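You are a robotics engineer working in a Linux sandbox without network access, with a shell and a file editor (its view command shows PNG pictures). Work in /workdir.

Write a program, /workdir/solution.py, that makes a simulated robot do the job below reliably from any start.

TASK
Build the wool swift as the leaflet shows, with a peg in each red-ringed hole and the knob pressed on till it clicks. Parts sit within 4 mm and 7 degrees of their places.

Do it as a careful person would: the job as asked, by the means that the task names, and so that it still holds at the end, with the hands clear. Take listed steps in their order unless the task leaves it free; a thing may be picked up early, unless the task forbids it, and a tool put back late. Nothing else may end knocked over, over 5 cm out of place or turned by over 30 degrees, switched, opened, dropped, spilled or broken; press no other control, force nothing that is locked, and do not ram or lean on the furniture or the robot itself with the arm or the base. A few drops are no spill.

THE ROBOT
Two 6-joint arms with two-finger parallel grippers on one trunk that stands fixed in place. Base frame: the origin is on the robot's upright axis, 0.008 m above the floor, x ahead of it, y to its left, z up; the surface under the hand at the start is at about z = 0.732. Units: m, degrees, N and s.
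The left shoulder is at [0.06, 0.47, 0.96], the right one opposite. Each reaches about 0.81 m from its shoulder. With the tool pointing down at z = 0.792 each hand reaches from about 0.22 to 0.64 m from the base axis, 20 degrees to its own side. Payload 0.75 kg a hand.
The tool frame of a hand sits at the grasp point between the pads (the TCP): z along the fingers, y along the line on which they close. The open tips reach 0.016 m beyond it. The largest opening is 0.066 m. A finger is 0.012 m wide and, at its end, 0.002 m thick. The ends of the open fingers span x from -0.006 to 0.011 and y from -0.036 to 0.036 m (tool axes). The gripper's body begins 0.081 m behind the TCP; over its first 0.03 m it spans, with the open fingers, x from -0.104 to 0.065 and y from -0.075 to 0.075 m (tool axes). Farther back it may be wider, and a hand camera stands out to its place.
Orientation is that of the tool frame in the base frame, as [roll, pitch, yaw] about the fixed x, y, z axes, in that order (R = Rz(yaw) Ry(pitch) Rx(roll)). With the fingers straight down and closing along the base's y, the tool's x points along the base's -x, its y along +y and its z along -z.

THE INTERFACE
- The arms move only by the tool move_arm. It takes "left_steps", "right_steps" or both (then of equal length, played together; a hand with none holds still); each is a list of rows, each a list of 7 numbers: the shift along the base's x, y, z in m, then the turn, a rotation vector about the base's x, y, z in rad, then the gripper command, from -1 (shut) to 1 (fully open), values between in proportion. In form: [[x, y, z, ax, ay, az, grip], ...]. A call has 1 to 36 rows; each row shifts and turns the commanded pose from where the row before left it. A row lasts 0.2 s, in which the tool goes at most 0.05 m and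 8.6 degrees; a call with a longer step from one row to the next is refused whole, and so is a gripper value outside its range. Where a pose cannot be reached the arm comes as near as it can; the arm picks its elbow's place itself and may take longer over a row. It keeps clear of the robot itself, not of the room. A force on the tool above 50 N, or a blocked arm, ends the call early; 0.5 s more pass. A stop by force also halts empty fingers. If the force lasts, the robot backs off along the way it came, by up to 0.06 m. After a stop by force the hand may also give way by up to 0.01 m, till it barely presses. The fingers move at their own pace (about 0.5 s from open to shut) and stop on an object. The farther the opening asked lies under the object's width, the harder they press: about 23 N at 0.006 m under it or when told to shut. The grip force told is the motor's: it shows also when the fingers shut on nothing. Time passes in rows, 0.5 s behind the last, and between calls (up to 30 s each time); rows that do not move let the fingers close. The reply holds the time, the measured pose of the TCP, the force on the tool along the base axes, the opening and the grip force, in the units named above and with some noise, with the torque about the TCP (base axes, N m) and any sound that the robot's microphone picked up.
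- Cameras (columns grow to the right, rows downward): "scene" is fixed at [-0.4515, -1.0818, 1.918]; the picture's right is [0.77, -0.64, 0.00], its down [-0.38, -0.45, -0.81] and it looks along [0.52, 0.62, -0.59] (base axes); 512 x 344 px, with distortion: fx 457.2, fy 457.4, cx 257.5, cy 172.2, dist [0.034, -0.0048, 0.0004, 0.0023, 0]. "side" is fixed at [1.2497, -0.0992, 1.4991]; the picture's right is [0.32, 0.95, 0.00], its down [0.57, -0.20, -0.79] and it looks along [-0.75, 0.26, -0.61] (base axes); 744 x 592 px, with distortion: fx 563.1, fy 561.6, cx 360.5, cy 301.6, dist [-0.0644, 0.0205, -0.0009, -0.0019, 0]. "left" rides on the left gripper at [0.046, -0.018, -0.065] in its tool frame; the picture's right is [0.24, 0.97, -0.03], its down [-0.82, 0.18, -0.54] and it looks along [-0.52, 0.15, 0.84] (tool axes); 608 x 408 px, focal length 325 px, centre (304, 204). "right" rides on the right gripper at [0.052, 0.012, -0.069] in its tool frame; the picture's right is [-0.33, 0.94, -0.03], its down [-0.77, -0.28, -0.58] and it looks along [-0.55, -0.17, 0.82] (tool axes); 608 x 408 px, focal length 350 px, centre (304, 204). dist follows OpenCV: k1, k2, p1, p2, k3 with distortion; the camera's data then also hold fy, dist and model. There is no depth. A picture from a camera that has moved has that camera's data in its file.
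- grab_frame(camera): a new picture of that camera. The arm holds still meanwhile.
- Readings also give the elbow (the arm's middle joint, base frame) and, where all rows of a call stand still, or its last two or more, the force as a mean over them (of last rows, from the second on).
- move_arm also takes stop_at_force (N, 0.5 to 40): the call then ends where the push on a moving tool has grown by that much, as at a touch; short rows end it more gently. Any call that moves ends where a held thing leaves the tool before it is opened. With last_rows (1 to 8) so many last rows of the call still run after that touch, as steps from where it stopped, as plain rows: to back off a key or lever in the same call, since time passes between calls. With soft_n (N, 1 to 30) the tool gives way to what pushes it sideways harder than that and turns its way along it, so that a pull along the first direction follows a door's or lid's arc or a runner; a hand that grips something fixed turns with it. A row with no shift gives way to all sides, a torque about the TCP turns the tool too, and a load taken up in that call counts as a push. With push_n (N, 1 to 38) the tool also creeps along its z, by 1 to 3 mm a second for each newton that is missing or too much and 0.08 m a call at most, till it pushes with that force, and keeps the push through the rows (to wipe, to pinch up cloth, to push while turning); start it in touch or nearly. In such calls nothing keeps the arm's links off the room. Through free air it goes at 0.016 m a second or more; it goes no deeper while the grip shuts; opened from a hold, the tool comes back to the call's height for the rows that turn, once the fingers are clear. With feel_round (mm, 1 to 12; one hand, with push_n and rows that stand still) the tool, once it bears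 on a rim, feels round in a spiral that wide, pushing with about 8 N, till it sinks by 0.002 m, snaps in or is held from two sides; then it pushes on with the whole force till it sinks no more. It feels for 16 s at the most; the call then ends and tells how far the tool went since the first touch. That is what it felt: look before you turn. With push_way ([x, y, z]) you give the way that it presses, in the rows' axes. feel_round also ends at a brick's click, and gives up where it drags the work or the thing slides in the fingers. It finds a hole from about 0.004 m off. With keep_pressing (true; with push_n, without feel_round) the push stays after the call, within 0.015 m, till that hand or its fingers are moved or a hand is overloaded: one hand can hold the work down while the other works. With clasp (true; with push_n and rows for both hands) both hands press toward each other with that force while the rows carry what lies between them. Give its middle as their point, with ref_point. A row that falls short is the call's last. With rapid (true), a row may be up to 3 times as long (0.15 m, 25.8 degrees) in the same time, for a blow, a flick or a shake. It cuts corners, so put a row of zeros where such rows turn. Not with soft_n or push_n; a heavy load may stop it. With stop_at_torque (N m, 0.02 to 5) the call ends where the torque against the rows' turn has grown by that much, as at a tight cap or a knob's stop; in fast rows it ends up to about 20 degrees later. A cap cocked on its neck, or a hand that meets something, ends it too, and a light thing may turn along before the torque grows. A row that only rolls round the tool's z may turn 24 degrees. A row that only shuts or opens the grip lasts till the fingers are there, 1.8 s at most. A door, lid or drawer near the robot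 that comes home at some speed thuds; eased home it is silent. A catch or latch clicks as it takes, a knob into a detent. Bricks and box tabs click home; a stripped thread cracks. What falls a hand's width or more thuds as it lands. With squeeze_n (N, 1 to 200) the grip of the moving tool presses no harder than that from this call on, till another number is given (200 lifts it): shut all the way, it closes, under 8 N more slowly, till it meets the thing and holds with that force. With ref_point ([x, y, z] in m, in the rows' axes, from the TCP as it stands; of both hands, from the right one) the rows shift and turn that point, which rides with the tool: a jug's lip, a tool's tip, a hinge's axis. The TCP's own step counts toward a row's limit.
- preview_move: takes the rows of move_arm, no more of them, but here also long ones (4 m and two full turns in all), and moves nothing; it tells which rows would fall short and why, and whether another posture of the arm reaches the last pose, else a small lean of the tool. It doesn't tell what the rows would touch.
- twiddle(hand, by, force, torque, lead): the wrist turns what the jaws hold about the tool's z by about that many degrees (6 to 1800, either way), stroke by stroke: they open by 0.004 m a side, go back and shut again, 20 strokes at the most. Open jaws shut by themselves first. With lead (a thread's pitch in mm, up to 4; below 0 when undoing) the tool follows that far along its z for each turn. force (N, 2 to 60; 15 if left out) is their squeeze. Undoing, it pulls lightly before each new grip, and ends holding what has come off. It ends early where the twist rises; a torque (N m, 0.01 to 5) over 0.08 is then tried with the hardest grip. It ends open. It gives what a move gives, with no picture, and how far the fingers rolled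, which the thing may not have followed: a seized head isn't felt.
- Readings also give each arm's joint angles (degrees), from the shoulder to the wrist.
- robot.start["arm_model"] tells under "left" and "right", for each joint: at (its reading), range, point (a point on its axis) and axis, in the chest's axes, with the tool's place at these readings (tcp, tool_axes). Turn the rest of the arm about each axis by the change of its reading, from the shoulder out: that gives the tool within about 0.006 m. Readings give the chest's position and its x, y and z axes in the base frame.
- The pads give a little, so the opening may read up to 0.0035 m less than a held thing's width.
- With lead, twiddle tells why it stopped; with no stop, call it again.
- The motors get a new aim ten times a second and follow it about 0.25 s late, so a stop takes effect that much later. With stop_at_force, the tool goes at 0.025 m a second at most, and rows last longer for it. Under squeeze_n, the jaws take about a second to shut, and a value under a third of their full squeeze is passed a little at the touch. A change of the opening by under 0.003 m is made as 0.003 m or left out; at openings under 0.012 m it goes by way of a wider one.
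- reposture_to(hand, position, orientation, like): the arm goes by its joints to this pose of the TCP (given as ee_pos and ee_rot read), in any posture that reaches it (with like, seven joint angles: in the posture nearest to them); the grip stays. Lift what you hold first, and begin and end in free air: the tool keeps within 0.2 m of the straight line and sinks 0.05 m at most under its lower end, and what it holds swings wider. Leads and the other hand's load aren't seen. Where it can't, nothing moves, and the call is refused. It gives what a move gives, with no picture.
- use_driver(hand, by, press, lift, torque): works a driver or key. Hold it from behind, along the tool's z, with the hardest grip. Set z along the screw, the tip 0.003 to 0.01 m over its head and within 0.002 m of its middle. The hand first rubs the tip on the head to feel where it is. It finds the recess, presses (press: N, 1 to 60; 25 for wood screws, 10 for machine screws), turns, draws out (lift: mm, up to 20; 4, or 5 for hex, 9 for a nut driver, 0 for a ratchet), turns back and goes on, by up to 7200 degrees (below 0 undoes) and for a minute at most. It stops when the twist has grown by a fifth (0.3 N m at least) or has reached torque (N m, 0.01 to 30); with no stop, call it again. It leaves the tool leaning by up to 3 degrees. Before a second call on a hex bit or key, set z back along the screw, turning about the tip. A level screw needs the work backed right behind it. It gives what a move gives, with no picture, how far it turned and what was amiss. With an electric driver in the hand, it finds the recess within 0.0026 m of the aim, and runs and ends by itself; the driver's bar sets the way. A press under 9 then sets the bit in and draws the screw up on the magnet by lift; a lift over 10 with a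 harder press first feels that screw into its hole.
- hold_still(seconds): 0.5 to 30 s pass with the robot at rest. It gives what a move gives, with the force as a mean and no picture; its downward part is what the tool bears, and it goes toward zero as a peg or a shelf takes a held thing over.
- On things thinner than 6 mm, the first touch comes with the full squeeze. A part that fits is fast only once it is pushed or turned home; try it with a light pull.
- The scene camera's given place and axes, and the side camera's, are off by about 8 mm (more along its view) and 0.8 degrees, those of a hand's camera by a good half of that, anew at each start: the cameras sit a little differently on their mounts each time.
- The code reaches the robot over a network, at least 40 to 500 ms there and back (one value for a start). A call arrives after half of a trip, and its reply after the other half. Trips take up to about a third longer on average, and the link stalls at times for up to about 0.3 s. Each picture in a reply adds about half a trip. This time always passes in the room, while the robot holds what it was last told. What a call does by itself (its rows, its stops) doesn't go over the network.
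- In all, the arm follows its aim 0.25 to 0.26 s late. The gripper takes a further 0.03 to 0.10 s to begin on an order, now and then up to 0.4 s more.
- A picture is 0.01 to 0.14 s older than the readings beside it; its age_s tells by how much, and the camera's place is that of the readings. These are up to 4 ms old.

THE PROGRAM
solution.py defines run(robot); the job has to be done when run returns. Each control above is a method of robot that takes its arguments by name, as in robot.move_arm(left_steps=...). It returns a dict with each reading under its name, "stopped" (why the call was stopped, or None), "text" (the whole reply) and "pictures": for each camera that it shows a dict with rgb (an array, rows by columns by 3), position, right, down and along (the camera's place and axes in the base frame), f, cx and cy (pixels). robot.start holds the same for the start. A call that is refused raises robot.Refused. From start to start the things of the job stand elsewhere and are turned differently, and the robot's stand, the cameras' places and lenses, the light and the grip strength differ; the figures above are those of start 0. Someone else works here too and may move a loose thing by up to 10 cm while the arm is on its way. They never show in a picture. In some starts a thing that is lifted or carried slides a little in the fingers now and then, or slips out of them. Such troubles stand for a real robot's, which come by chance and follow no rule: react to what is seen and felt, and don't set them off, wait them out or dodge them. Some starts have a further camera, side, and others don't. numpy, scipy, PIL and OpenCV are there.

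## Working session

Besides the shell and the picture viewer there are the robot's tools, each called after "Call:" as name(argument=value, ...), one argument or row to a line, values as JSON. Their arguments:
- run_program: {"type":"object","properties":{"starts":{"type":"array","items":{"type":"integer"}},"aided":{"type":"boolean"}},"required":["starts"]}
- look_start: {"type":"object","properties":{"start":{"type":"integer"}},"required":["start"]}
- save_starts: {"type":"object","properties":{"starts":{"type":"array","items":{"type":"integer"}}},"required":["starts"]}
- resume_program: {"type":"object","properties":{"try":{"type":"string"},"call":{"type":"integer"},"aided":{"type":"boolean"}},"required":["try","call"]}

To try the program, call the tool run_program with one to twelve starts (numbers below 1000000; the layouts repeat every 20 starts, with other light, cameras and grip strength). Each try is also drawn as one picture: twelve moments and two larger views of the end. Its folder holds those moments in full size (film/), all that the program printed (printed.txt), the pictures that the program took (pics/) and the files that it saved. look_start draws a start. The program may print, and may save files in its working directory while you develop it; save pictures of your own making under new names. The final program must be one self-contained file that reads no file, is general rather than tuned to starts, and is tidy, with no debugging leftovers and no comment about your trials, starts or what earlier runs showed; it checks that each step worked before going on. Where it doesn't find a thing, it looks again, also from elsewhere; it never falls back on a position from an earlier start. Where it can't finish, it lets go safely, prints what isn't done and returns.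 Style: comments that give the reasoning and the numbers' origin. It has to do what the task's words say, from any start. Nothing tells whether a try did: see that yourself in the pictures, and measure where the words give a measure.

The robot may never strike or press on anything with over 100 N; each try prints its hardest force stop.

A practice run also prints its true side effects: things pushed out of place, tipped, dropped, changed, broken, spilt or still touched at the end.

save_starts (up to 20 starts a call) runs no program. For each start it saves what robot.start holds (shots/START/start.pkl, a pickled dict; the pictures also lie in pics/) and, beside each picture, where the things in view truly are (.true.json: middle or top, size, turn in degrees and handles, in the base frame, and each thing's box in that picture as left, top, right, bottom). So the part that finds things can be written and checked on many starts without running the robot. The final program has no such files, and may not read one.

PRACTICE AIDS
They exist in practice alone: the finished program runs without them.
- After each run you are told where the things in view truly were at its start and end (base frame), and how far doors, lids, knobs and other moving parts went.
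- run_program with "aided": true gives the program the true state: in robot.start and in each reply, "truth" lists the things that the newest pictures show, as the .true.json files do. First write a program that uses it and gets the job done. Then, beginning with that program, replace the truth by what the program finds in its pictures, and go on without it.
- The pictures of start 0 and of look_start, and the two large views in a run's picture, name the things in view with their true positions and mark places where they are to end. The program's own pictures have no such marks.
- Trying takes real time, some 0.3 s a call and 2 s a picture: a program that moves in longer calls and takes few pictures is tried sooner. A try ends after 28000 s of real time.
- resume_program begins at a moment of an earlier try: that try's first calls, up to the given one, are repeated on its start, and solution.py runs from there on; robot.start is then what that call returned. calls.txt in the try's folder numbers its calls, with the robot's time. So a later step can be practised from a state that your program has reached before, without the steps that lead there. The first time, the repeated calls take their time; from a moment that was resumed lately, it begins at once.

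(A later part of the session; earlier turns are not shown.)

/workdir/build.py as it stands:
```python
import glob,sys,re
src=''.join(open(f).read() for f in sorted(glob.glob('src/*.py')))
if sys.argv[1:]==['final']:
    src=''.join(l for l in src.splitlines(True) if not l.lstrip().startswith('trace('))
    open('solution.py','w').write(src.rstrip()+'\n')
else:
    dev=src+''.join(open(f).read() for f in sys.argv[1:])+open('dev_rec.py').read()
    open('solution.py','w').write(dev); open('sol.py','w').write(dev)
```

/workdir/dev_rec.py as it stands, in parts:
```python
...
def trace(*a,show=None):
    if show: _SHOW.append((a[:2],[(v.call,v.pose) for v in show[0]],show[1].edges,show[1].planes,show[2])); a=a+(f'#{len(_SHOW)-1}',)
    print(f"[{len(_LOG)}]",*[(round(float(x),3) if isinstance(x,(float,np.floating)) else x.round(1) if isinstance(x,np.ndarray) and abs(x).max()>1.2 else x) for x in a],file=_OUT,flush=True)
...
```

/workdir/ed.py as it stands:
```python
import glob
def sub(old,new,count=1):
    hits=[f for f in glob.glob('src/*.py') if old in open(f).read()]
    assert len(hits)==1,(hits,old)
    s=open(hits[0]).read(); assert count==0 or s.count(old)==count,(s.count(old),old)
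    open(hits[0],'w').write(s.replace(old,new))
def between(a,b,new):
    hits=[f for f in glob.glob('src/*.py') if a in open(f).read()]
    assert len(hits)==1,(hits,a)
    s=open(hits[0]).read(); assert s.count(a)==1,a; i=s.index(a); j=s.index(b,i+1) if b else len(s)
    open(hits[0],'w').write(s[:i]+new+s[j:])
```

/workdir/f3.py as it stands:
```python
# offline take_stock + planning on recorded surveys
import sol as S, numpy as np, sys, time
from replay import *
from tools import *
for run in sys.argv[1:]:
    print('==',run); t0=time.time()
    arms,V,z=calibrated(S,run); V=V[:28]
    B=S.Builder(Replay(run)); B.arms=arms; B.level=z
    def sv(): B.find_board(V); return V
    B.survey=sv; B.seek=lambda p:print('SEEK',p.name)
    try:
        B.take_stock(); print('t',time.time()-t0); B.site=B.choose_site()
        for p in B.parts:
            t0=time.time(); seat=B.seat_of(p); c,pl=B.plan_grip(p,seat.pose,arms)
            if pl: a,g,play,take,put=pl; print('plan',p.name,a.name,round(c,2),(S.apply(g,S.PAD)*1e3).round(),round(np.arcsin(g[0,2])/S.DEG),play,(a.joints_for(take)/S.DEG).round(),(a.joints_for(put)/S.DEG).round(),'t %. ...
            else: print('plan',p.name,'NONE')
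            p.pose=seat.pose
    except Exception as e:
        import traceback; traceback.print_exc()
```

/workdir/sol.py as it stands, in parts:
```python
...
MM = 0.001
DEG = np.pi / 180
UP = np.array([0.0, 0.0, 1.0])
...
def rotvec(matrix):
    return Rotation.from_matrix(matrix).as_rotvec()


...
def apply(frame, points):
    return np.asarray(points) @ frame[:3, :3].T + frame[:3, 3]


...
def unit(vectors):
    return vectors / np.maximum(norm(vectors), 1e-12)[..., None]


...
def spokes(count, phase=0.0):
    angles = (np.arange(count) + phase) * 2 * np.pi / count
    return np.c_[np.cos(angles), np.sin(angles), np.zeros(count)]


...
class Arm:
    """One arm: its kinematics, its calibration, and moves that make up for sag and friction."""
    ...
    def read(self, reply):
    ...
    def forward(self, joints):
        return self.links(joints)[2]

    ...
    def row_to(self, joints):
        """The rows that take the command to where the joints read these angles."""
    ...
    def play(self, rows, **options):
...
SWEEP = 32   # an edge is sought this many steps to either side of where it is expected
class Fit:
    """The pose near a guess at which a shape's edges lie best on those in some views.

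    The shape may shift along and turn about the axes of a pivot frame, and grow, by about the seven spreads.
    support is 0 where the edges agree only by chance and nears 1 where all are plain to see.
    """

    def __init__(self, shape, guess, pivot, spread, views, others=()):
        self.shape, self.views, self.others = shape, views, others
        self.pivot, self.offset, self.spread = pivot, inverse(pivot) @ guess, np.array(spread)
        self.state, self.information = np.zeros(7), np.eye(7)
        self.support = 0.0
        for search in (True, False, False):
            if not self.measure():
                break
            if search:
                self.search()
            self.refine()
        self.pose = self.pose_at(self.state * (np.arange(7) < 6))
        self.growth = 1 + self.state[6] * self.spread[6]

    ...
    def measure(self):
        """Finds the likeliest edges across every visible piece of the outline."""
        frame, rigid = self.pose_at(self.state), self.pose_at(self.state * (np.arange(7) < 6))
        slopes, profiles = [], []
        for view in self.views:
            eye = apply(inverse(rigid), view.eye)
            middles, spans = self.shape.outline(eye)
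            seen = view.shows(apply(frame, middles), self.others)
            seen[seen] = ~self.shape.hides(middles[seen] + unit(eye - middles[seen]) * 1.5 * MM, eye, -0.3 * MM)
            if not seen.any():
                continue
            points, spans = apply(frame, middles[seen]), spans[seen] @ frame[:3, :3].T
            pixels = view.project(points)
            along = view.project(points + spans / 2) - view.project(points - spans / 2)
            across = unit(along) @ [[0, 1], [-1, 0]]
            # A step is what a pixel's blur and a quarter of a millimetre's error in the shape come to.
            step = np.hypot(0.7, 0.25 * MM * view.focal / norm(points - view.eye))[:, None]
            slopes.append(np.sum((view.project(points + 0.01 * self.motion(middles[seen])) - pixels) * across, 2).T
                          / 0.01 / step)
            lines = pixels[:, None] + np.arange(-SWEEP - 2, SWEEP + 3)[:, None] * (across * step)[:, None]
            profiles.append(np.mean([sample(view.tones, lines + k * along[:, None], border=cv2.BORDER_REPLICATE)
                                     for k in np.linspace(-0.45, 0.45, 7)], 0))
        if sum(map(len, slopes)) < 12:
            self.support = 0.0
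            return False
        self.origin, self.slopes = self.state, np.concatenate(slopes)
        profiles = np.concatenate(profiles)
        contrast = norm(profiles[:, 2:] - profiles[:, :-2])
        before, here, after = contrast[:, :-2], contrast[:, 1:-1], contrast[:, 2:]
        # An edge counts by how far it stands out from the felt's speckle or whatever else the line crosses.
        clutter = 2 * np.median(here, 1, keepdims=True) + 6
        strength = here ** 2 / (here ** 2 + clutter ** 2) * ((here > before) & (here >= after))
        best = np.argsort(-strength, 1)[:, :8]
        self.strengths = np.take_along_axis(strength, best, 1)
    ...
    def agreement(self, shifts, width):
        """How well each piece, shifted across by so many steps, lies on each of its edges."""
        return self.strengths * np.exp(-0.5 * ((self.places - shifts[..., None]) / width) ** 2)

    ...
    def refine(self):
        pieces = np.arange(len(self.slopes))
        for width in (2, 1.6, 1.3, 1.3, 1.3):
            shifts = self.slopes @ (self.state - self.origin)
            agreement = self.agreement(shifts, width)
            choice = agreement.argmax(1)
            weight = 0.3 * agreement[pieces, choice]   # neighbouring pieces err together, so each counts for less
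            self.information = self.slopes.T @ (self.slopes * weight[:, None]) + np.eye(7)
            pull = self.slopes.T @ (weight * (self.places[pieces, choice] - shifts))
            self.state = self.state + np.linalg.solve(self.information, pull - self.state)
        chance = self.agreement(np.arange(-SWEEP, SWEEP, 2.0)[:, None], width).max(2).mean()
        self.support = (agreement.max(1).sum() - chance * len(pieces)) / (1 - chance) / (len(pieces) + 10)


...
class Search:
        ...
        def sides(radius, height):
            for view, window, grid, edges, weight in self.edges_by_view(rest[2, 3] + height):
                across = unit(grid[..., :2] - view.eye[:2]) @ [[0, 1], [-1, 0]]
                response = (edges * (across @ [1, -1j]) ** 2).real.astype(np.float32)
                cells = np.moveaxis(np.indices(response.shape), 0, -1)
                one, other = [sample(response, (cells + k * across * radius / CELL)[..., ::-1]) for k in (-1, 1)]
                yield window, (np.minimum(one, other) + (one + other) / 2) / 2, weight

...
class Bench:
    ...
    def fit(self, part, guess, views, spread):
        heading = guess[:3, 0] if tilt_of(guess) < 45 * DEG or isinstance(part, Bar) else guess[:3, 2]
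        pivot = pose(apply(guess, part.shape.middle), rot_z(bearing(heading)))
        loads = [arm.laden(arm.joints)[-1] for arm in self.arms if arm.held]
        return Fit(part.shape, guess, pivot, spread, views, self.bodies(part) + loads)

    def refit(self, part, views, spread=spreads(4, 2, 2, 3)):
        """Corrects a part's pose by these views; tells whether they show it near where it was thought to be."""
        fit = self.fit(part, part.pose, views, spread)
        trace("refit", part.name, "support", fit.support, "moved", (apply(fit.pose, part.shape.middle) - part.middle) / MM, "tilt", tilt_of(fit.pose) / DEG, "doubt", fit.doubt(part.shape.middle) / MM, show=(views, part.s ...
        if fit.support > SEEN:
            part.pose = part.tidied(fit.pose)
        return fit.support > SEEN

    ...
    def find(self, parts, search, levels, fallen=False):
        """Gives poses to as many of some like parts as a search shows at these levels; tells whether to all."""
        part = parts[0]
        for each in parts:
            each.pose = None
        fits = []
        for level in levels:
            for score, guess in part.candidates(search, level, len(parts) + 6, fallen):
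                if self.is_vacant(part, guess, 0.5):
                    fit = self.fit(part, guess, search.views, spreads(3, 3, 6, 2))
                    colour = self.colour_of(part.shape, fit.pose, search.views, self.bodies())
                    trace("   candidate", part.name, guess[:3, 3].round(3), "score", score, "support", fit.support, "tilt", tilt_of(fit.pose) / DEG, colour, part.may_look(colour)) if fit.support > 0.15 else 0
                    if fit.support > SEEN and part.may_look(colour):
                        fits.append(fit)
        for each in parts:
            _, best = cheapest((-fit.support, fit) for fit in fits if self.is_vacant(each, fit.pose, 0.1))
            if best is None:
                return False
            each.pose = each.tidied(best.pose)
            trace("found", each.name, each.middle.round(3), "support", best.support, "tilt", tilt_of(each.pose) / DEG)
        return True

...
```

```bash
cd /workdir && export OMP_NUM_THREADS=1 && grep -v -e candidate -e refit runs/008_start0/trace.txt | sed -n '22,$p' | cut -c1-190 | grep -v '^ ' | awk '/lower/{sub(/^\[[0-9]+\] +lower /,""); split($0,a,"]"); printf "%s] ", a[1]; next}{print}'
```

```text
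[62] grip foot right cost 0.558 at [-33.2   0.   15.5] lean 0.0 play 18.0 take [52.4 52.2 64.   0.3 63.5 60. ] put [55.  52.4 63.6  0.2 64.   5. ]
[70] take miss [-0.141  0.332 -0.004]
[71] gap 33.9 34.455
[76] hold foot support 0.652 state [ 0.369  0.269  0.958  0.267 -0.011  0.332  0.   ] doubt 0.262 #5
0.957 [-0.117  0.024] 0.11 [-0.284 -0.271] 0.11 [-0.384 -0.372] 0.063 [-0.75  -0.671] [87] placed foot [np.True_] [ 0.787  0.508 -0.056]
[92] grip cross foot left cost 1.103 at [-43.2   0.   15.5] lean 0.0 play 18.0 take [ 38.4  25.2 118.6   0.9  35.2  27.5] put [55.7 50.4 67.7  1.  60.8 14.1]
[100] take miss [-0.014 -0.521  0.366]
[101] gap 33.9 34.455
[106] hold cross foot support 0.602 state [ 0.118 -0.232 -0.301 -0.118 -0.072  0.174  0.   ] doubt 0.253 #12
25.958 [-0.4  1.7] 24.646 [-0.5  2.2] 22.285 [0.294 0.775] 18.522 [ 0.685 -0.75 ] 15.385 [ 0.952 -1.093] 12.381 [ 0.618 -0.931] 8.978 [-0.269  0.178] 8.056 [-1.6  2.4] 5.624 [-1.021  0.853] 2.058 [ 0.088 -0.871] 0.032 [ 0.4 -1.5] -0.145 [-0.258 -0.111] -0.144 [-0.458  0.185] [134] placed cross foot [np.True_, np.True_] [-0.102 -0.714 -0.009]
[139] grip spindle right cost 0.544 at [ 0.  0. 44.] lean 10.0 play 20.0 take [ 45.5  20.9 119.1 -15.3  37.5  81.4] put [55.1 49.6 63.9 -1.9 56.7 11.1]
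[147] take miss [-0.976 -0.556 -0.333]
[148] gap 8.3 9.571
[153] hold spindle support 0.467 state [ 0.614  0.068 -0.037 -0.341 -0.161  0.067  0.   ] doubt 0.522 #21
21.327 [-0.44  -0.155] 17.731 [ 0.146 -0.4  ] 13.837 [ 0.706 -0.017] 9.749 [1.026 0.729] 6.75 [0.621 0.243] 3.85 [ 0.619 -0.045] 3.846 [ 0.257 -0.41 ] 3.934 [-0.7 -1.4] 3.421 [-1.8 -2.7] 2.616 [-2.2 -3.3] 2.516 [-2.2 -2.6] 2.419 [-2.1 -2.2] 2.318 [-2.1 -2.5] 2.215 [-2.4 -3.1] [175] placed spindle [np.True_, np.True_, np.True_] [-0.2 -0.5  3.6]
[180] grip bush right cost 1.98 at [ 0.   0.  13.5] lean 10.0 play 20.0 take [ 32.7  24.4 122.3 -19.1  32.6  97.3] put [55.2 50.4 63.9 -1.9 55.9 11.3]
[190] take miss [-0.157 -0.637 -0.153]
[191] gap 34.8 36.369
[196] hold bush support 0.462 state [-0.607 -0.015  0.665  0.292  0.097 -0.036  0.   ] doubt 0.324 #32
41.366 [ 0.576 -0.151] 36.974 [-0.063  0.725] 34.175 [-0.648  0.344] 31.177 [-0.684  0.424] 28.58 [-0.196  0.823] 26.28 [-0.488  0.434] 23.38 [-0.117  0.203] 19.485 [0.514 0.751] 14.391 [0.9 1.3] 13.281 [-1.4 -1.9] 10.687 [ 0.112 -0.325] 8.09 [1.001 0.027] 4.492 [ 0.731 -0.245] 0.798 [0.933 0.472] -0.501 [0.743 0.388] -0.603 [ 0.264 -0.037] -0.806 [-0.685 -1.146] [219] placed bush [np.True_, np.True_, np.True_] [ 0.395 -0.266 -0.499]
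[224] grip light arm left cost 0.761 at [-30.4   0.   13.6] lean 0.0 play 18.0 take [ 28.5  18.6 132.6   0.9  27.8  46.1] put [ 52.9  50.8  59.5   1.   68.7 -38.7]
[235] take miss [-0.61   0.211  0.851]
[236] gap 28.4 28.712
[241] hold light arm support 0.526 state [-0.044  0.114 -0.484 -0.142 -0.258 -0.246  0.   ] doubt 0.194 #43
29.308 [-0.722  0.688] 28.012 [-0.502  0.8  ] 25.386 [-0.071 -0.239] 23.546 [0.201 0.105] 21.483 [-0.109  0.423] 18.234 [0.916 0.248] 15.672 [ 0.317 -0.231] 12.87 [ 0.156 -0.848] 8.042 [ 0.4 -1.7] 5.021 [-0.083 -0.861] 2.421 [-0.445 -0.482] 1.247 [-0.751  0.531] -0.314 [-0.256  0.86 ] -0.274 [-0.396  0.997] -0.332 [-0.7  1.4] [267] placed light arm [np.True_, np.True_, np.True_] [0.143 0.531 0.254]
[272] grip dark arm left cost 1.068 at [30.4  0.  13.6] lean -10.0 play 18.0 take [  3.3  27.3 116.1   5.1  45.2  16.9] put [  60.6   48.2   65.3   -8.8   61.  -116.4]
[279] take miss [ 0.067  0.275 -0.397]
[280] gap 28.5 28.712
[285] hold dark arm support 0.553 state [-0.354 -0.049  0.306  0.154 -0.627  0.106  0.   ] doubt 0.195 #54
29.504 [-0.123  1.014] 24.513 [ 0.738 -0.587] 19.053 [ 0.78  -0.605] 15.894 [ 0.55  -0.271] 12.086 [0.257 0.222] 10.217 [-0.862  0.334] 6.56 [-0.524 -0.648] 3.516 [-0.291 -1.129] 0.178 [ 0.165 -0.959] 0.235 [-0.072 -0.17 ] 0.145 [-0.346  0.318] [303] placed dark arm [np.True_, np.True_] [-1.11   0.548 -0.446]
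[308] grip knob right cost 2.591 at [ 0.  0. 15.] lean 40.0 play 20.0 take [ 42.3  60.8  55.3 -42.2  60.9  95.7] put [ 45.3  39.   88.5  54.4  34.1 -86.2]
[315] take miss [-0.116  0.161  0.249]
[316] gap 27.6 28.712
[321] hold knob support 0.621 state [-0.2 -0.  -0.6 -0.  -2.8  0.   0. ] doubt 0.536 #63
9.354 [0.114 0.104] 8.46 [-0.774 -0.7  ] 6.458 [-0.374 -0.45 ] 4.855 [ 0.152 -0.167] 4.656 [ 0.227 -0.736] 4.56 [-0.7 -2.5] 4.264 [-1.3 -3. ] 3.866 [-1.4 -2.9] [332] press 10 [1.4 2.9 3.9] [0.6, 2.4, 12.2] 0.028
[333] REPLY move_arm None ['heard: snap']
[333] press 20 [2.7 5.9 2.3] [-4.6, -3.0, 20.7] 0.028
[334] press 30 [ 3.2 10.  -2.4] [-13.2, -14.9, 33.7] 0.028
[335] REPLY move_arm stopped in row 4 (right hand): the force on the tool passed its limit at 50 N (the readings are from after the stop); the commanded pose is now the measured one ['stops 
[335] SETBACK the right arm was stopped: stopped in row 4 (right hand): the force on the tool passed its limit at 50 N (the readings are from after the stop); the commanded pose is now the m
[335] Traceback (most recent call last):
<run_path>.Setback: the right arm was stopped: stopped in row 4 (right hand): the force on the tool passed its limit at 50 N (the readings are from after the stop); the commanded pose is now

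[335] real time 646.483 cpu 68.661
```

View /workdir/runs/008_start0/film.png

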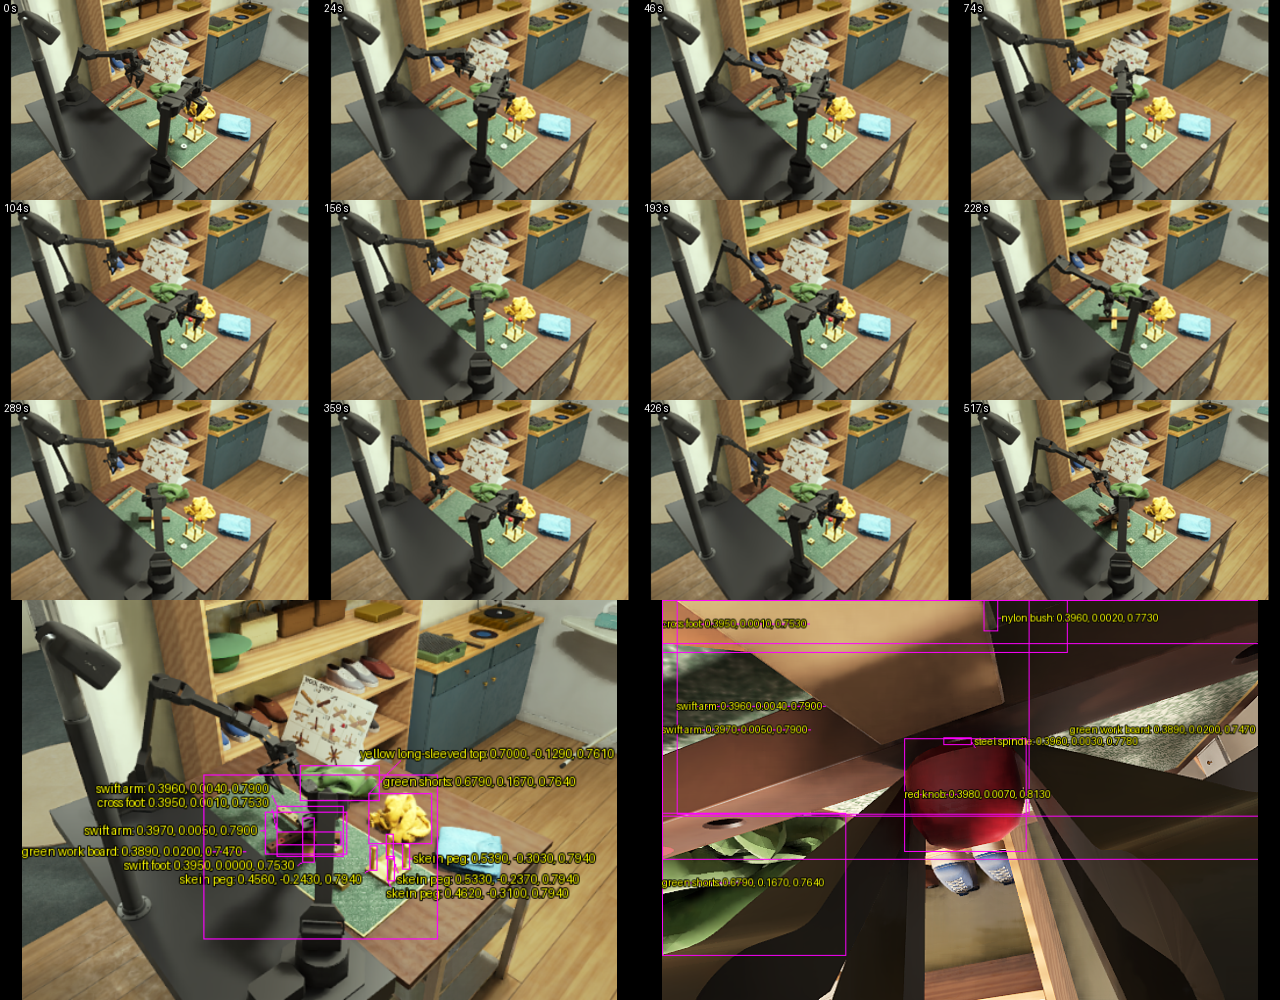

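```bash
cd /workdir && export OMP_NUM_THREADS=1
cat > exp3.py <<'E'
def run(robot):
    class R: pass
    r=R(); r.start=dict(robot.start); r.start['pictures']=robot.grab_frame(camera='right')['pictures']; r.move_arm=robot.move_arm
    a=Arm(r,'right'); a.opening=0; q=a.joints.copy(); T=a.forward(q); K=np.array([43,265,227,78,37,10.4]); p=np.array([10,0,16])*MM
    def jac(pt): return np.array([np.r_[apply(U:=a.forward(q+d),pt)-apply(T,pt),rotvec(U[:3,:3]@T[:3,:3].T)] for d in 1e-4*np.eye(6)])/1e-4
    X=[];Y=[]
    for F in (0,2,4,6,8,10,12,14,17,20,24,28,20,12,4,0):
        a.trim=jac(p)[:,2]*-F/K; a.play(a.row_to(q)+[np.zeros(6)]*3); f=np.r_[a.reply['right_contact_force'],a.reply['right_torque']]
        X.append(q+a.trim-a.joints); Y.append(jac(np.zeros(3))@f); trace(F,(apply(a.tool,p)-apply(T,p))/MM,f[:3],(a.joints-q)/DEG,a.trim/DEG)
    X=np.array(X);Y=np.array(Y)
    for j in range(6): trace(j,np.polyfit(X[:,j],Y[:,j],1)[0],np.corrcoef(X[:,j],Y[:,j])[0,1])
E
python build.py exp3.py; sed -n '325,333p' runs/008_start0/calls.txt | cut -c1-150
```

```text
325 506.2 s move_arm
326 507.0 s move_arm
327 507.7 s move_arm
328 508.5 s move_arm
329 509.3 s move_arm
330 510.1 s move_arm
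331 510.8 s move_arm
332 512.6 s move_arm
333 514.4 s move_arm
```

Call:
resume_program(
  try="008_start0",
  call=327,
)

```text
start 0: the program ran to its end; ended at 530 s after 17 calls; force stops 0; side effects: swift knob is still touched; picture: runs/009_start0/film.png
truly, at the start (base frame, m): swift foot middle [0.421, -0.043, 0.753], turned -8.0 degrees; cross foot middle [0.384, 0.237, 0.753], turned 170.0 degrees; steel spindle middle [0.339, -0.23, 0.774], turned 174.0 degrees; nylon bush middle [0.373, -0.31, 0.749], turned -36.0 degrees; swift arm middle [0.35, 0.335, 0.751], turned -161.0 degrees; swift arm middle [0.366, 0.427, 0.751], turned -162.0 degrees; skein peg middle [0.456, -0.244, 0.794], turned -178.0 degrees; skein peg middle [0.532, -0.237, 0.794], turned 43.0 degrees; skein peg middle [0.462, -0.31, 0.794], turned -59.0 degrees; skein peg middle [0.538, -0.304, 0.794], turned 146.0 degrees; red knob middle [0.577, -0.16, 0.753], turned 172.0 degrees; green work board middle [0.389, 0.02, 0.747], turned -85.0 degrees; folded blue top middle [0.753, -0.386, 0.769]; yellow long-sleeved top middle [0.7, -0.129, 0.761], its own corners (two of the hem, then the upper outer ends) [[0.673, -0.212, 0.733], [0.618, -0.075, 0.735], [0.686, -0.034, 0.742], [0.72, -0.124, 0.735]], the middle of its top edge [0.737, -0.098, 0.756], 17% lying open; folded blue top middle [0.753, -0.395, 0.744]
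truly, at the end (base frame, m): swift foot middle [0.394, -0.001, 0.753], turned 50.0 degrees; cross foot middle [0.394, -0.001, 0.753], turned 140.0 degrees; steel spindle middle [0.393, -0.003, 0.778], turned -117.0 degrees; nylon bush middle [0.393, -0.002, 0.772], turned 59.0 degrees; swift arm middle [0.392, -0.003, 0.789], turned 92.0 degrees; swift arm middle [0.392, -0.004, 0.789], turned 2.0 degrees; skein peg middle [0.456, -0.244, 0.794], turned -178.0 degrees; skein peg middle [0.532, -0.237, 0.794], turned 43.0 degrees; skein peg middle [0.462, -0.31, 0.794], turned -59.0 degrees; skein peg middle [0.538, -0.304, 0.794], turned 146.0 degrees; red knob middle [0.391, -0.006, 0.813], turned -62.0 degrees; green work board middle [0.389, 0.02, 0.747], turned -85.0 degrees; yellow long-sleeved top middle [0.7, -0.129, 0.761], its own corners (two of the hem, then the upper outer ends) [[0.673, -0.212, 0.733], [0.618, -0.075, 0.735], [0.686, -0.034, 0.742], [0.72, -0.124, 0.735]], the middle of its top edge [0.737, -0.098, 0.756], 17% lying open; green shorts middle [0.679, 0.167, 0.764], its own corners (two of the hem, then the upper outer ends) [[0.731, 0.132, 0.733], [0.701, 0.239, 0.733], [0.722, 0.258, 0.757], [0.774, 0.133, 0.736]], the middle of its top edge [0.68, 0.253, 0.777], 20% lying open
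```

```bash
cd /workdir && cat runs/009_start0/trace.txt | cut -c1-170
```

```text
[2] 0 [-0.075  0.333 -0.097] [-1.4 -1.   5.1] [ 0.022  0.011  0.051  0.207 -0.116 -0.256] [ 0. -0. -0.  0. -0.  0.]
[3] 2 [ 0.022  0.565 -0.194] [ 0.4 -0.7  6.1] [-0.01   0.071  0.005  0.415 -0.067 -0.537] [-0.     0.246  0.168 -0.104  0.077 -0.001]
[4] 4 [-0.3    0.598 -0.291] [1.4 0.4 8.6] [-0.002  0.032  0.154  0.685 -0.19  -0.637] [-0.     0.492  0.336 -0.208  0.153 -0.002]
[5] 6 [-0.475  0.565 -0.594] [ 3.5  2.8 10.7] [ 0.05   0.037  0.166  0.509 -0.25  -0.539] [-0.     0.737  0.505 -0.312  0.23  -0.002]
[6] 8 [-0.775  0.698 -0.591] [ 3.   3.5 12.5] [ 0.061  0.007  0.274  0.753 -0.33  -0.762] [-0.     0.983  0.673 -0.416  0.306 -0.003]
[7] REPLY move_arm None ['heard: snap']
[7] 10 [-0.6  0.1 -1.6] [ 4.6  3.3 13.9] [ 0.037  0.115  0.197  0.47  -0.258 -0.485] [-0.   1.2  0.8 -0.5  0.4 -0. ]
[8] 12 [-0.8 -1.  -2. ] [ 5.   3.6 15.9] [-0.062  0.083  0.305  0.453 -0.074 -0.66 ] [-0.   1.5  1.  -0.6  0.5 -0. ]
[9] 14 [-0.6 -1.  -2.1] [ 6.4  5.5 16.5] [-0.044  0.069  0.356  0.447 -0.229 -0.497] [-0.   1.7  1.2 -0.7  0.5 -0. ]
[10] 17 [-1.1 -2.  -2.7] [ 3.7  3.  17.3] [-0.059  0.074  0.339 -0.001  0.028 -0.379] [-0.   2.1  1.4 -0.9  0.7 -0. ]
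[11] 20 [-2.6 -4.1 -4.9] [ 5.8  4.8 18.7] [-0.2  0.   1.   0.9  0.  -1.7] [-0.   2.5  1.7 -1.   0.8 -0. ]
[12] 24 [-2.8 -4.5 -5.4] [ 5.4  4.3 22. ] [-0.159  0.056  0.914  0.337  0.017 -0.807] [-0.   2.9  2.  -1.2  0.9 -0. ]
[13] 28 [-3.2 -4.7 -6.5] [ 5.   4.6 25.1] [-0.088  0.122  0.942  0.072 -0.07  -0.814] [-0.   3.4  2.4 -1.5  1.1 -0. ]
[14] 20 [-3.1 -4.7 -6.5] [ 4.4  3.6 19. ] [-0.115  0.117  1.001  0.295 -0.131 -0.88 ] [-0.   2.5  1.7 -1.   0.8 -0. ]
[15] 12 [-2.9 -4.5 -6.4] [-2.5 -3.7 13.3] [-0.128  0.166  0.883  0.244 -0.036 -0.739] [-0.   1.5  1.  -0.6  0.5 -0. ]
[16] 4 [-2.8 -4.1 -6.4] [-0.4 -2.5  5.1] [-0.096  0.175  0.913  0.41  -0.199 -0.866] [-0.     0.492  0.336 -0.208  0.153 -0.002]
[17] 0 [-2.7 -3.7 -6.3] [-7.3 -9.1  1.6] [ 0.01   0.19   0.763 -0.116 -0.244 -0.133] [ 0. -0. -0.  0. -0.  0.]
[17] 0 -144.185 -0.417
[17] 1 -231.827 -0.966
[17] 2 -359.482 -0.958
[17] 3 -68.821 -0.892
[17] 4 -175.832 -0.847
[17] 5 -5.117 -0.35
[17] real time 67.026 cpu 0.722
```

```bash
cd /workdir && export OMP_NUM_THREADS=1
python - <<'E'
from ed import *
sub("        slopes, profiles = [], []\n","        slopes, profiles, sides = [], [], []\n")
sub("            lines = pixels[:, None]","""            outward = unit(np.cross(spans, points - view.eye))
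            outward *= np.sign(np.sum(outward * (points - apply(frame, self.shape.middle)), 1, keepdims=True))
            sides.append(np.maximum(outward @ np.r_[spokes(8), [UP]].T, 0) ** 4)
            lines = pixels[:, None]""")
sub("self.origin, self.slopes = self.state, np.concatenate(slopes)","self.origin, self.slopes, self.sides = self.state, np.concatenate(slopes), np.concatenate(sides)")
between("        chance = self.agreement(",None,'''        chance = self.agreement(np.arange(-SWEEP, SWEEP, 2.0)[:, None], width).max(2).mean(0)
        gain = (agreement.max(1) - chance) / (1 - chance)
        self.support = gain.sum() / (len(gain) + 10)
        self.all_round = np.min((gain @ self.sides + 2 * self.support) / (self.sides.sum(0) + 3))


''')
sub("        self.support = 0.0\n        for search","        self.support = self.all_round = 0.0\n        for search")
sub("            self.support = 0.0\n            return False","            self.support = self.all_round = 0.0\n            return False")
sub("nears 1 where all are plain to see.\n","nears 1 where all are plain to see; all_round is the same for\n    the shape's worst side, which gives away a shape that merely nestles against something else's edge.\n")
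sub('"score", score, "support", fit.support,','"score", score, "support", fit.support, fit.all_round,')
sub('trace("refit", part.name, "support", fit.support,','trace("refit", part.name, "support", fit.support, fit.all_round,')
sub('"support", best.support,','"support", best.support, best.all_round,')
E
python build.py; python f3.py 006_start0 005_start23 005_start25 005_start29 > o1 2>&1 & python f3.py 005_start36 005_start37 005_start38 > o2 2>&1; wait; cat > an3.py <<'E'
import re,sys,numpy as np
txt=''.join(open(f).read() for f in sys.argv[1:])
for blk in txt.split('== ')[1:]:
    L=blk.split('\n'); print(L[0],[l for l in L if 'SEEK' in l or 'NONE' in l or 'Error' in l],[l[4:] for l in L if ' site' in l])
    num=lambda s:[float(x) for x in re.findall(r'-?\d+\.?\d*(?:e-?\d+)?',s)]
    for key in('arm','foot','peg','knob','bush','spindle'):
        F=[num(l[l.index(' ['):]) for l in L if 'found' in l and key in l]; C=[(num(l[l.index(' ['):]),l.endswith('True')) for l in L if 'candidate' in l and key in l]
        bad=[c for c in C if all(np.hypot(c[0][0]-f[0],c[0][1]-f[1])>(.1 if key in('arm','foot') else .02) for f in F)]
        bad.sort(key=lambda c:-c[0][5]); w=min(F,key=lambda f:f[4]) if F else None; col=[c[0][7:] for c in C if w and c[0][4]==w[3]]
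        print(f'   {key:8} true',w and w[3:],col[:1],' false',[(c[0][4:],c[1]) for c in bad[:1]])
E
python an3.py o1 o2
```

```text
006_start0 [] ['site [0.39  0.    0.742] 50.0 0.27']
   arm      true [0.607, 0.351, 1.662] [[143.0, 88.0, 71.0]]  false [([0.192, 0.001, 10.195, 158.0, 105.0, 79.0], True)]
   foot     true [0.619, 0.529, 0.114] [[251.0, 243.0, 205.0]]  false [([0.243, 0.058, 6.252, 137.0, 87.0, 71.0], True)]
   peg      true [0.561, 0.307, 0.18] [[174.0, 124.0, 56.0]]  false [([0.366, 0.239, 90.947, 0.0, 0.0, 0.0], False)]
   knob     true [0.566, 0.438, 1.659] [[249.0, 135.0, 133.0]]  false [([0.238, 0.066, 89.755, 221.0, 176.0, 123.0], False)]
   bush     true [0.582, 0.485, 1.241] [[247.0, 238.0, 226.0]]  false [([0.352, 0.248, 2.844, 0.0, 0.0, 0.0], False)]
   spindle  true [0.387, 0.229, 0.548] [[148.0, 134.0, 109.0]]  false [([0.303, 0.153, 3.117, 242.0, 233.0, 201.0], True)]
005_start23 ['plan spindle NONE'] ['site [0.42  0.06  0.744] 20.0 4.833']
   arm      true [0.542, 0.453, 11.773] [[120.0, 78.5, 56.0]]  false [([0.352, 0.01, 0.649, 202.0, 188.0, 167.0], True)]
   foot     true [0.644, 0.388, 0.875] [[239.0, 236.0, 215.0]]  false [([0.154, 0.036, 3.821, 113.0, 73.0, 47.0], True)]
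   peg      true [0.679, 0.203, 0.092] [[158.0, 123.0, 75.0]]  false [([0.406, 0.056, 90.086, 116.0, 72.0, 47.0], True)]
   knob     true [0.728, 0.571, 0.618] [[222.0, 122.0, 101.0]]  false [([0.465, 0.223, 89.964, 0.0, 0.0, 0.0], False)]
   bush     true [0.593, 0.511, 1.863] [[240.0, 244.0, 252.0]]  false [([0.374, 0.28, 0.341, 0.0, 0.0, 0.0], False)]
   spindle  true [0.407, 0.011, 89.997] [[67.0, 67.0, 41.0]]  false [([0.355, 0.137, 1.797, 160.5, 144.0, 123.5], True)]
005_start25 [] ['site [0.45  0.06  0.754] 70.0 3.882']
   arm      true [0.479, 0.249, 1.476] [[245.0, 236.0, 158.0]]  false [([0.23, 0.028, 1.195, 166.0, 116.0, 67.0], True)]
   foot     true [0.599, 0.304, 0.614] [[245.0, 239.0, 171.0]]  false [([0.278, 0.031, 6.848, 235.0, 210.0, 120.0], True)]
   peg      true [0.647, 0.285, 0.54] [[148.0, 101.0, 52.0]]  false [([0.395, 0.264, 88.868, 0.0, 0.0, 0.0], False)]
   knob     true [0.696, 0.552, 1.074] [[251.0, 110.0, 120.0]]  false [([0.323, 0.135, 1.354, 244.0, 245.0, 232.0], False)]
   bush     true [0.547, 0.455, 2.011] [[249.0, 252.0, 248.0]]  false [([0.355, 0.243, 1.903, 0.0, 0.0, 0.0], False)]
   spindle  true [0.447, 0.291, 0.21] [[112.5, 111.0, 86.5]]  false [([0.362, 0.097, 3.138, 139.5, 120.0, 104.0], True)]
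005_start29 ['plan foot NONE', 'plan bush NONE'] ['site [0.48  0.02  0.748] 50.0 2.565']
   arm      true [0.548, 0.276, 0.618] [[206.0, 186.0, 142.0]]  false [([0.22, 0.006, 9.09, 145.0, 116.0, 73.0], True)]
   foot     true [0.567, 0.173, 0.182] [[231.0, 204.0, 136.0]]  false [([0.399, 0.091, 5.076, 154.5, 117.0, 76.0], True)]
   peg      true [0.54, 0.35, 0.273] [[116.0, 83.0, 39.0]]  false [([0.299, 0.087, 89.3, 113.0, 132.0, 100.0], False)]
   knob     true [0.573, 0.393, 0.633] [[237.0, 110.0, 111.0]]  false [([0.183, 0.079, 0.782, 212.0, 170.0, 79.0], False)]
   bush     true [0.562, 0.536, 0.571] [[231.0, 229.0, 216.0]]  false [([0.373, 0.28, 2.715, 0.0, 0.0, 0.0], False)]
   spindle  true [0.505, 0.362, 0.21] [[97.0, 94.0, 73.0]]  false [([0.351, 0.128, 2.505, 222.0, 213.0, 190.0], True)]
005_start36 ['plan dark arm NONE'] ['site [0.465 0.    0.751] 40.0 2.447']
   arm      true [0.295, -0.003, 19.922] [[172.0, 135.0, 116.0]]  false [([0.279, -0.003, 0.293, 214.0, 198.0, 165.0], True)]
   foot     true [0.472, 0.02, 0.63] [[227.0, 223.0, 200.0]]  false [([0.227, 0.03, 0.68, 201.0, 208.0, 192.0], False)]
   peg      true [0.582, 0.331, 0.678] [[131.0, 109.0, 68.0]]  false [([0.289, 0.071, 88.623, 36.0, 38.0, 24.0], False)]
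   knob     true [0.473, 0.383, 1.308] [[244.0, 143.0, 128.0]]  false [([0.179, 0.119, 0.056, 230.0, 240.5, 229.5], False)]
   bush     true [0.53, 0.325, 0.934] [[249.0, 252.0, 251.0]]  false [([0.183, 0.09, 7.876, 165.0, 150.0, 108.0], True)]
   spindle  true [0.421, 0.235, 0.746] [[134.5, 138.0, 118.0]]  false [([0.268, 0.092, 1.692, 139.0, 135.0, 127.0], True)]
005_start37 ['SEEK spindle', "TypeError: 'NoneType' object is not subscriptable"] ['site [0.405 0.    0.758] 50.0 0.304']
   arm      true [0.449, 0.354, 1.841] [[243.0, 244.0, 199.0]]  false [([0.349, 0.045, 2.539, 149.0, 128.0, 92.0], True)]
   foot     true [0.606, 0.404, 0.408] [[253.0, 254.0, 227.0]]  false [([0.409, 0.072, 22.399, 149.5, 129.5, 92.0], True)]
   peg      true [0.562, 0.343, 0.263] [[203.0, 171.0, 69.0]]  false [([0.221, 0.035, 89.525, 145.0, 123.0, 90.0], True)]
   knob     true [0.454, 0.357, 88.593] [[250.0, 102.0, 59.0]]  false [([0.199, 0.133, 2.251, 0.0, 0.0, 0.0], False)]
   bush     true [0.565, 0.477, 2.247] [[233.0, 241.0, 238.0]]  false [([0.404, 0.316, 4.899, 0.0, 0.0, 0.0], False)]
   spindle  true None []  false [([0.215, 0.087, 89.801, 131.5, 153.0, 121.0], True)]
005_start38 [] ['site [0.405 0.    0.748] 50.0 0.303']
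   arm      true [0.482, 0.329, 5.852] [[149.0, 104.0, 75.0]]  false [([0.307, 0.112, 1.691, 234.0, 220.0, 199.0], True)]
   foot     true [0.587, 0.456, 0.334] [[255.0, 255.0, 254.0]]  false [([0.318, 0.09, 14.886, 127.0, 96.0, 69.0], True)]
   peg      true [0.537, 0.207, 0.162] [[176.0, 139.0, 76.0]]  false [([0.381, 0.295, 87.896, 116.0, 85.0, 53.0], True)]
   knob     true [0.508, 0.191, 4.972] [[254.0, 145.5, 123.0]]  false [([0.429, 0.269, 3.489, 0.0, 0.0, 0.0], False)]
   bush     true [0.427, 0.315, 2.764] [[245.0, 240.0, 253.0]]  false [([0.274, 0.137, 2.075, 0.0, 0.0, 0.0], False)]
   spindle  true [0.403, 0.226, 0.092] [[146.0, 141.0, 124.0]]  false [([0.17, 0.065, 6.629, 131.0, 93.0, 33.0], False)]
```

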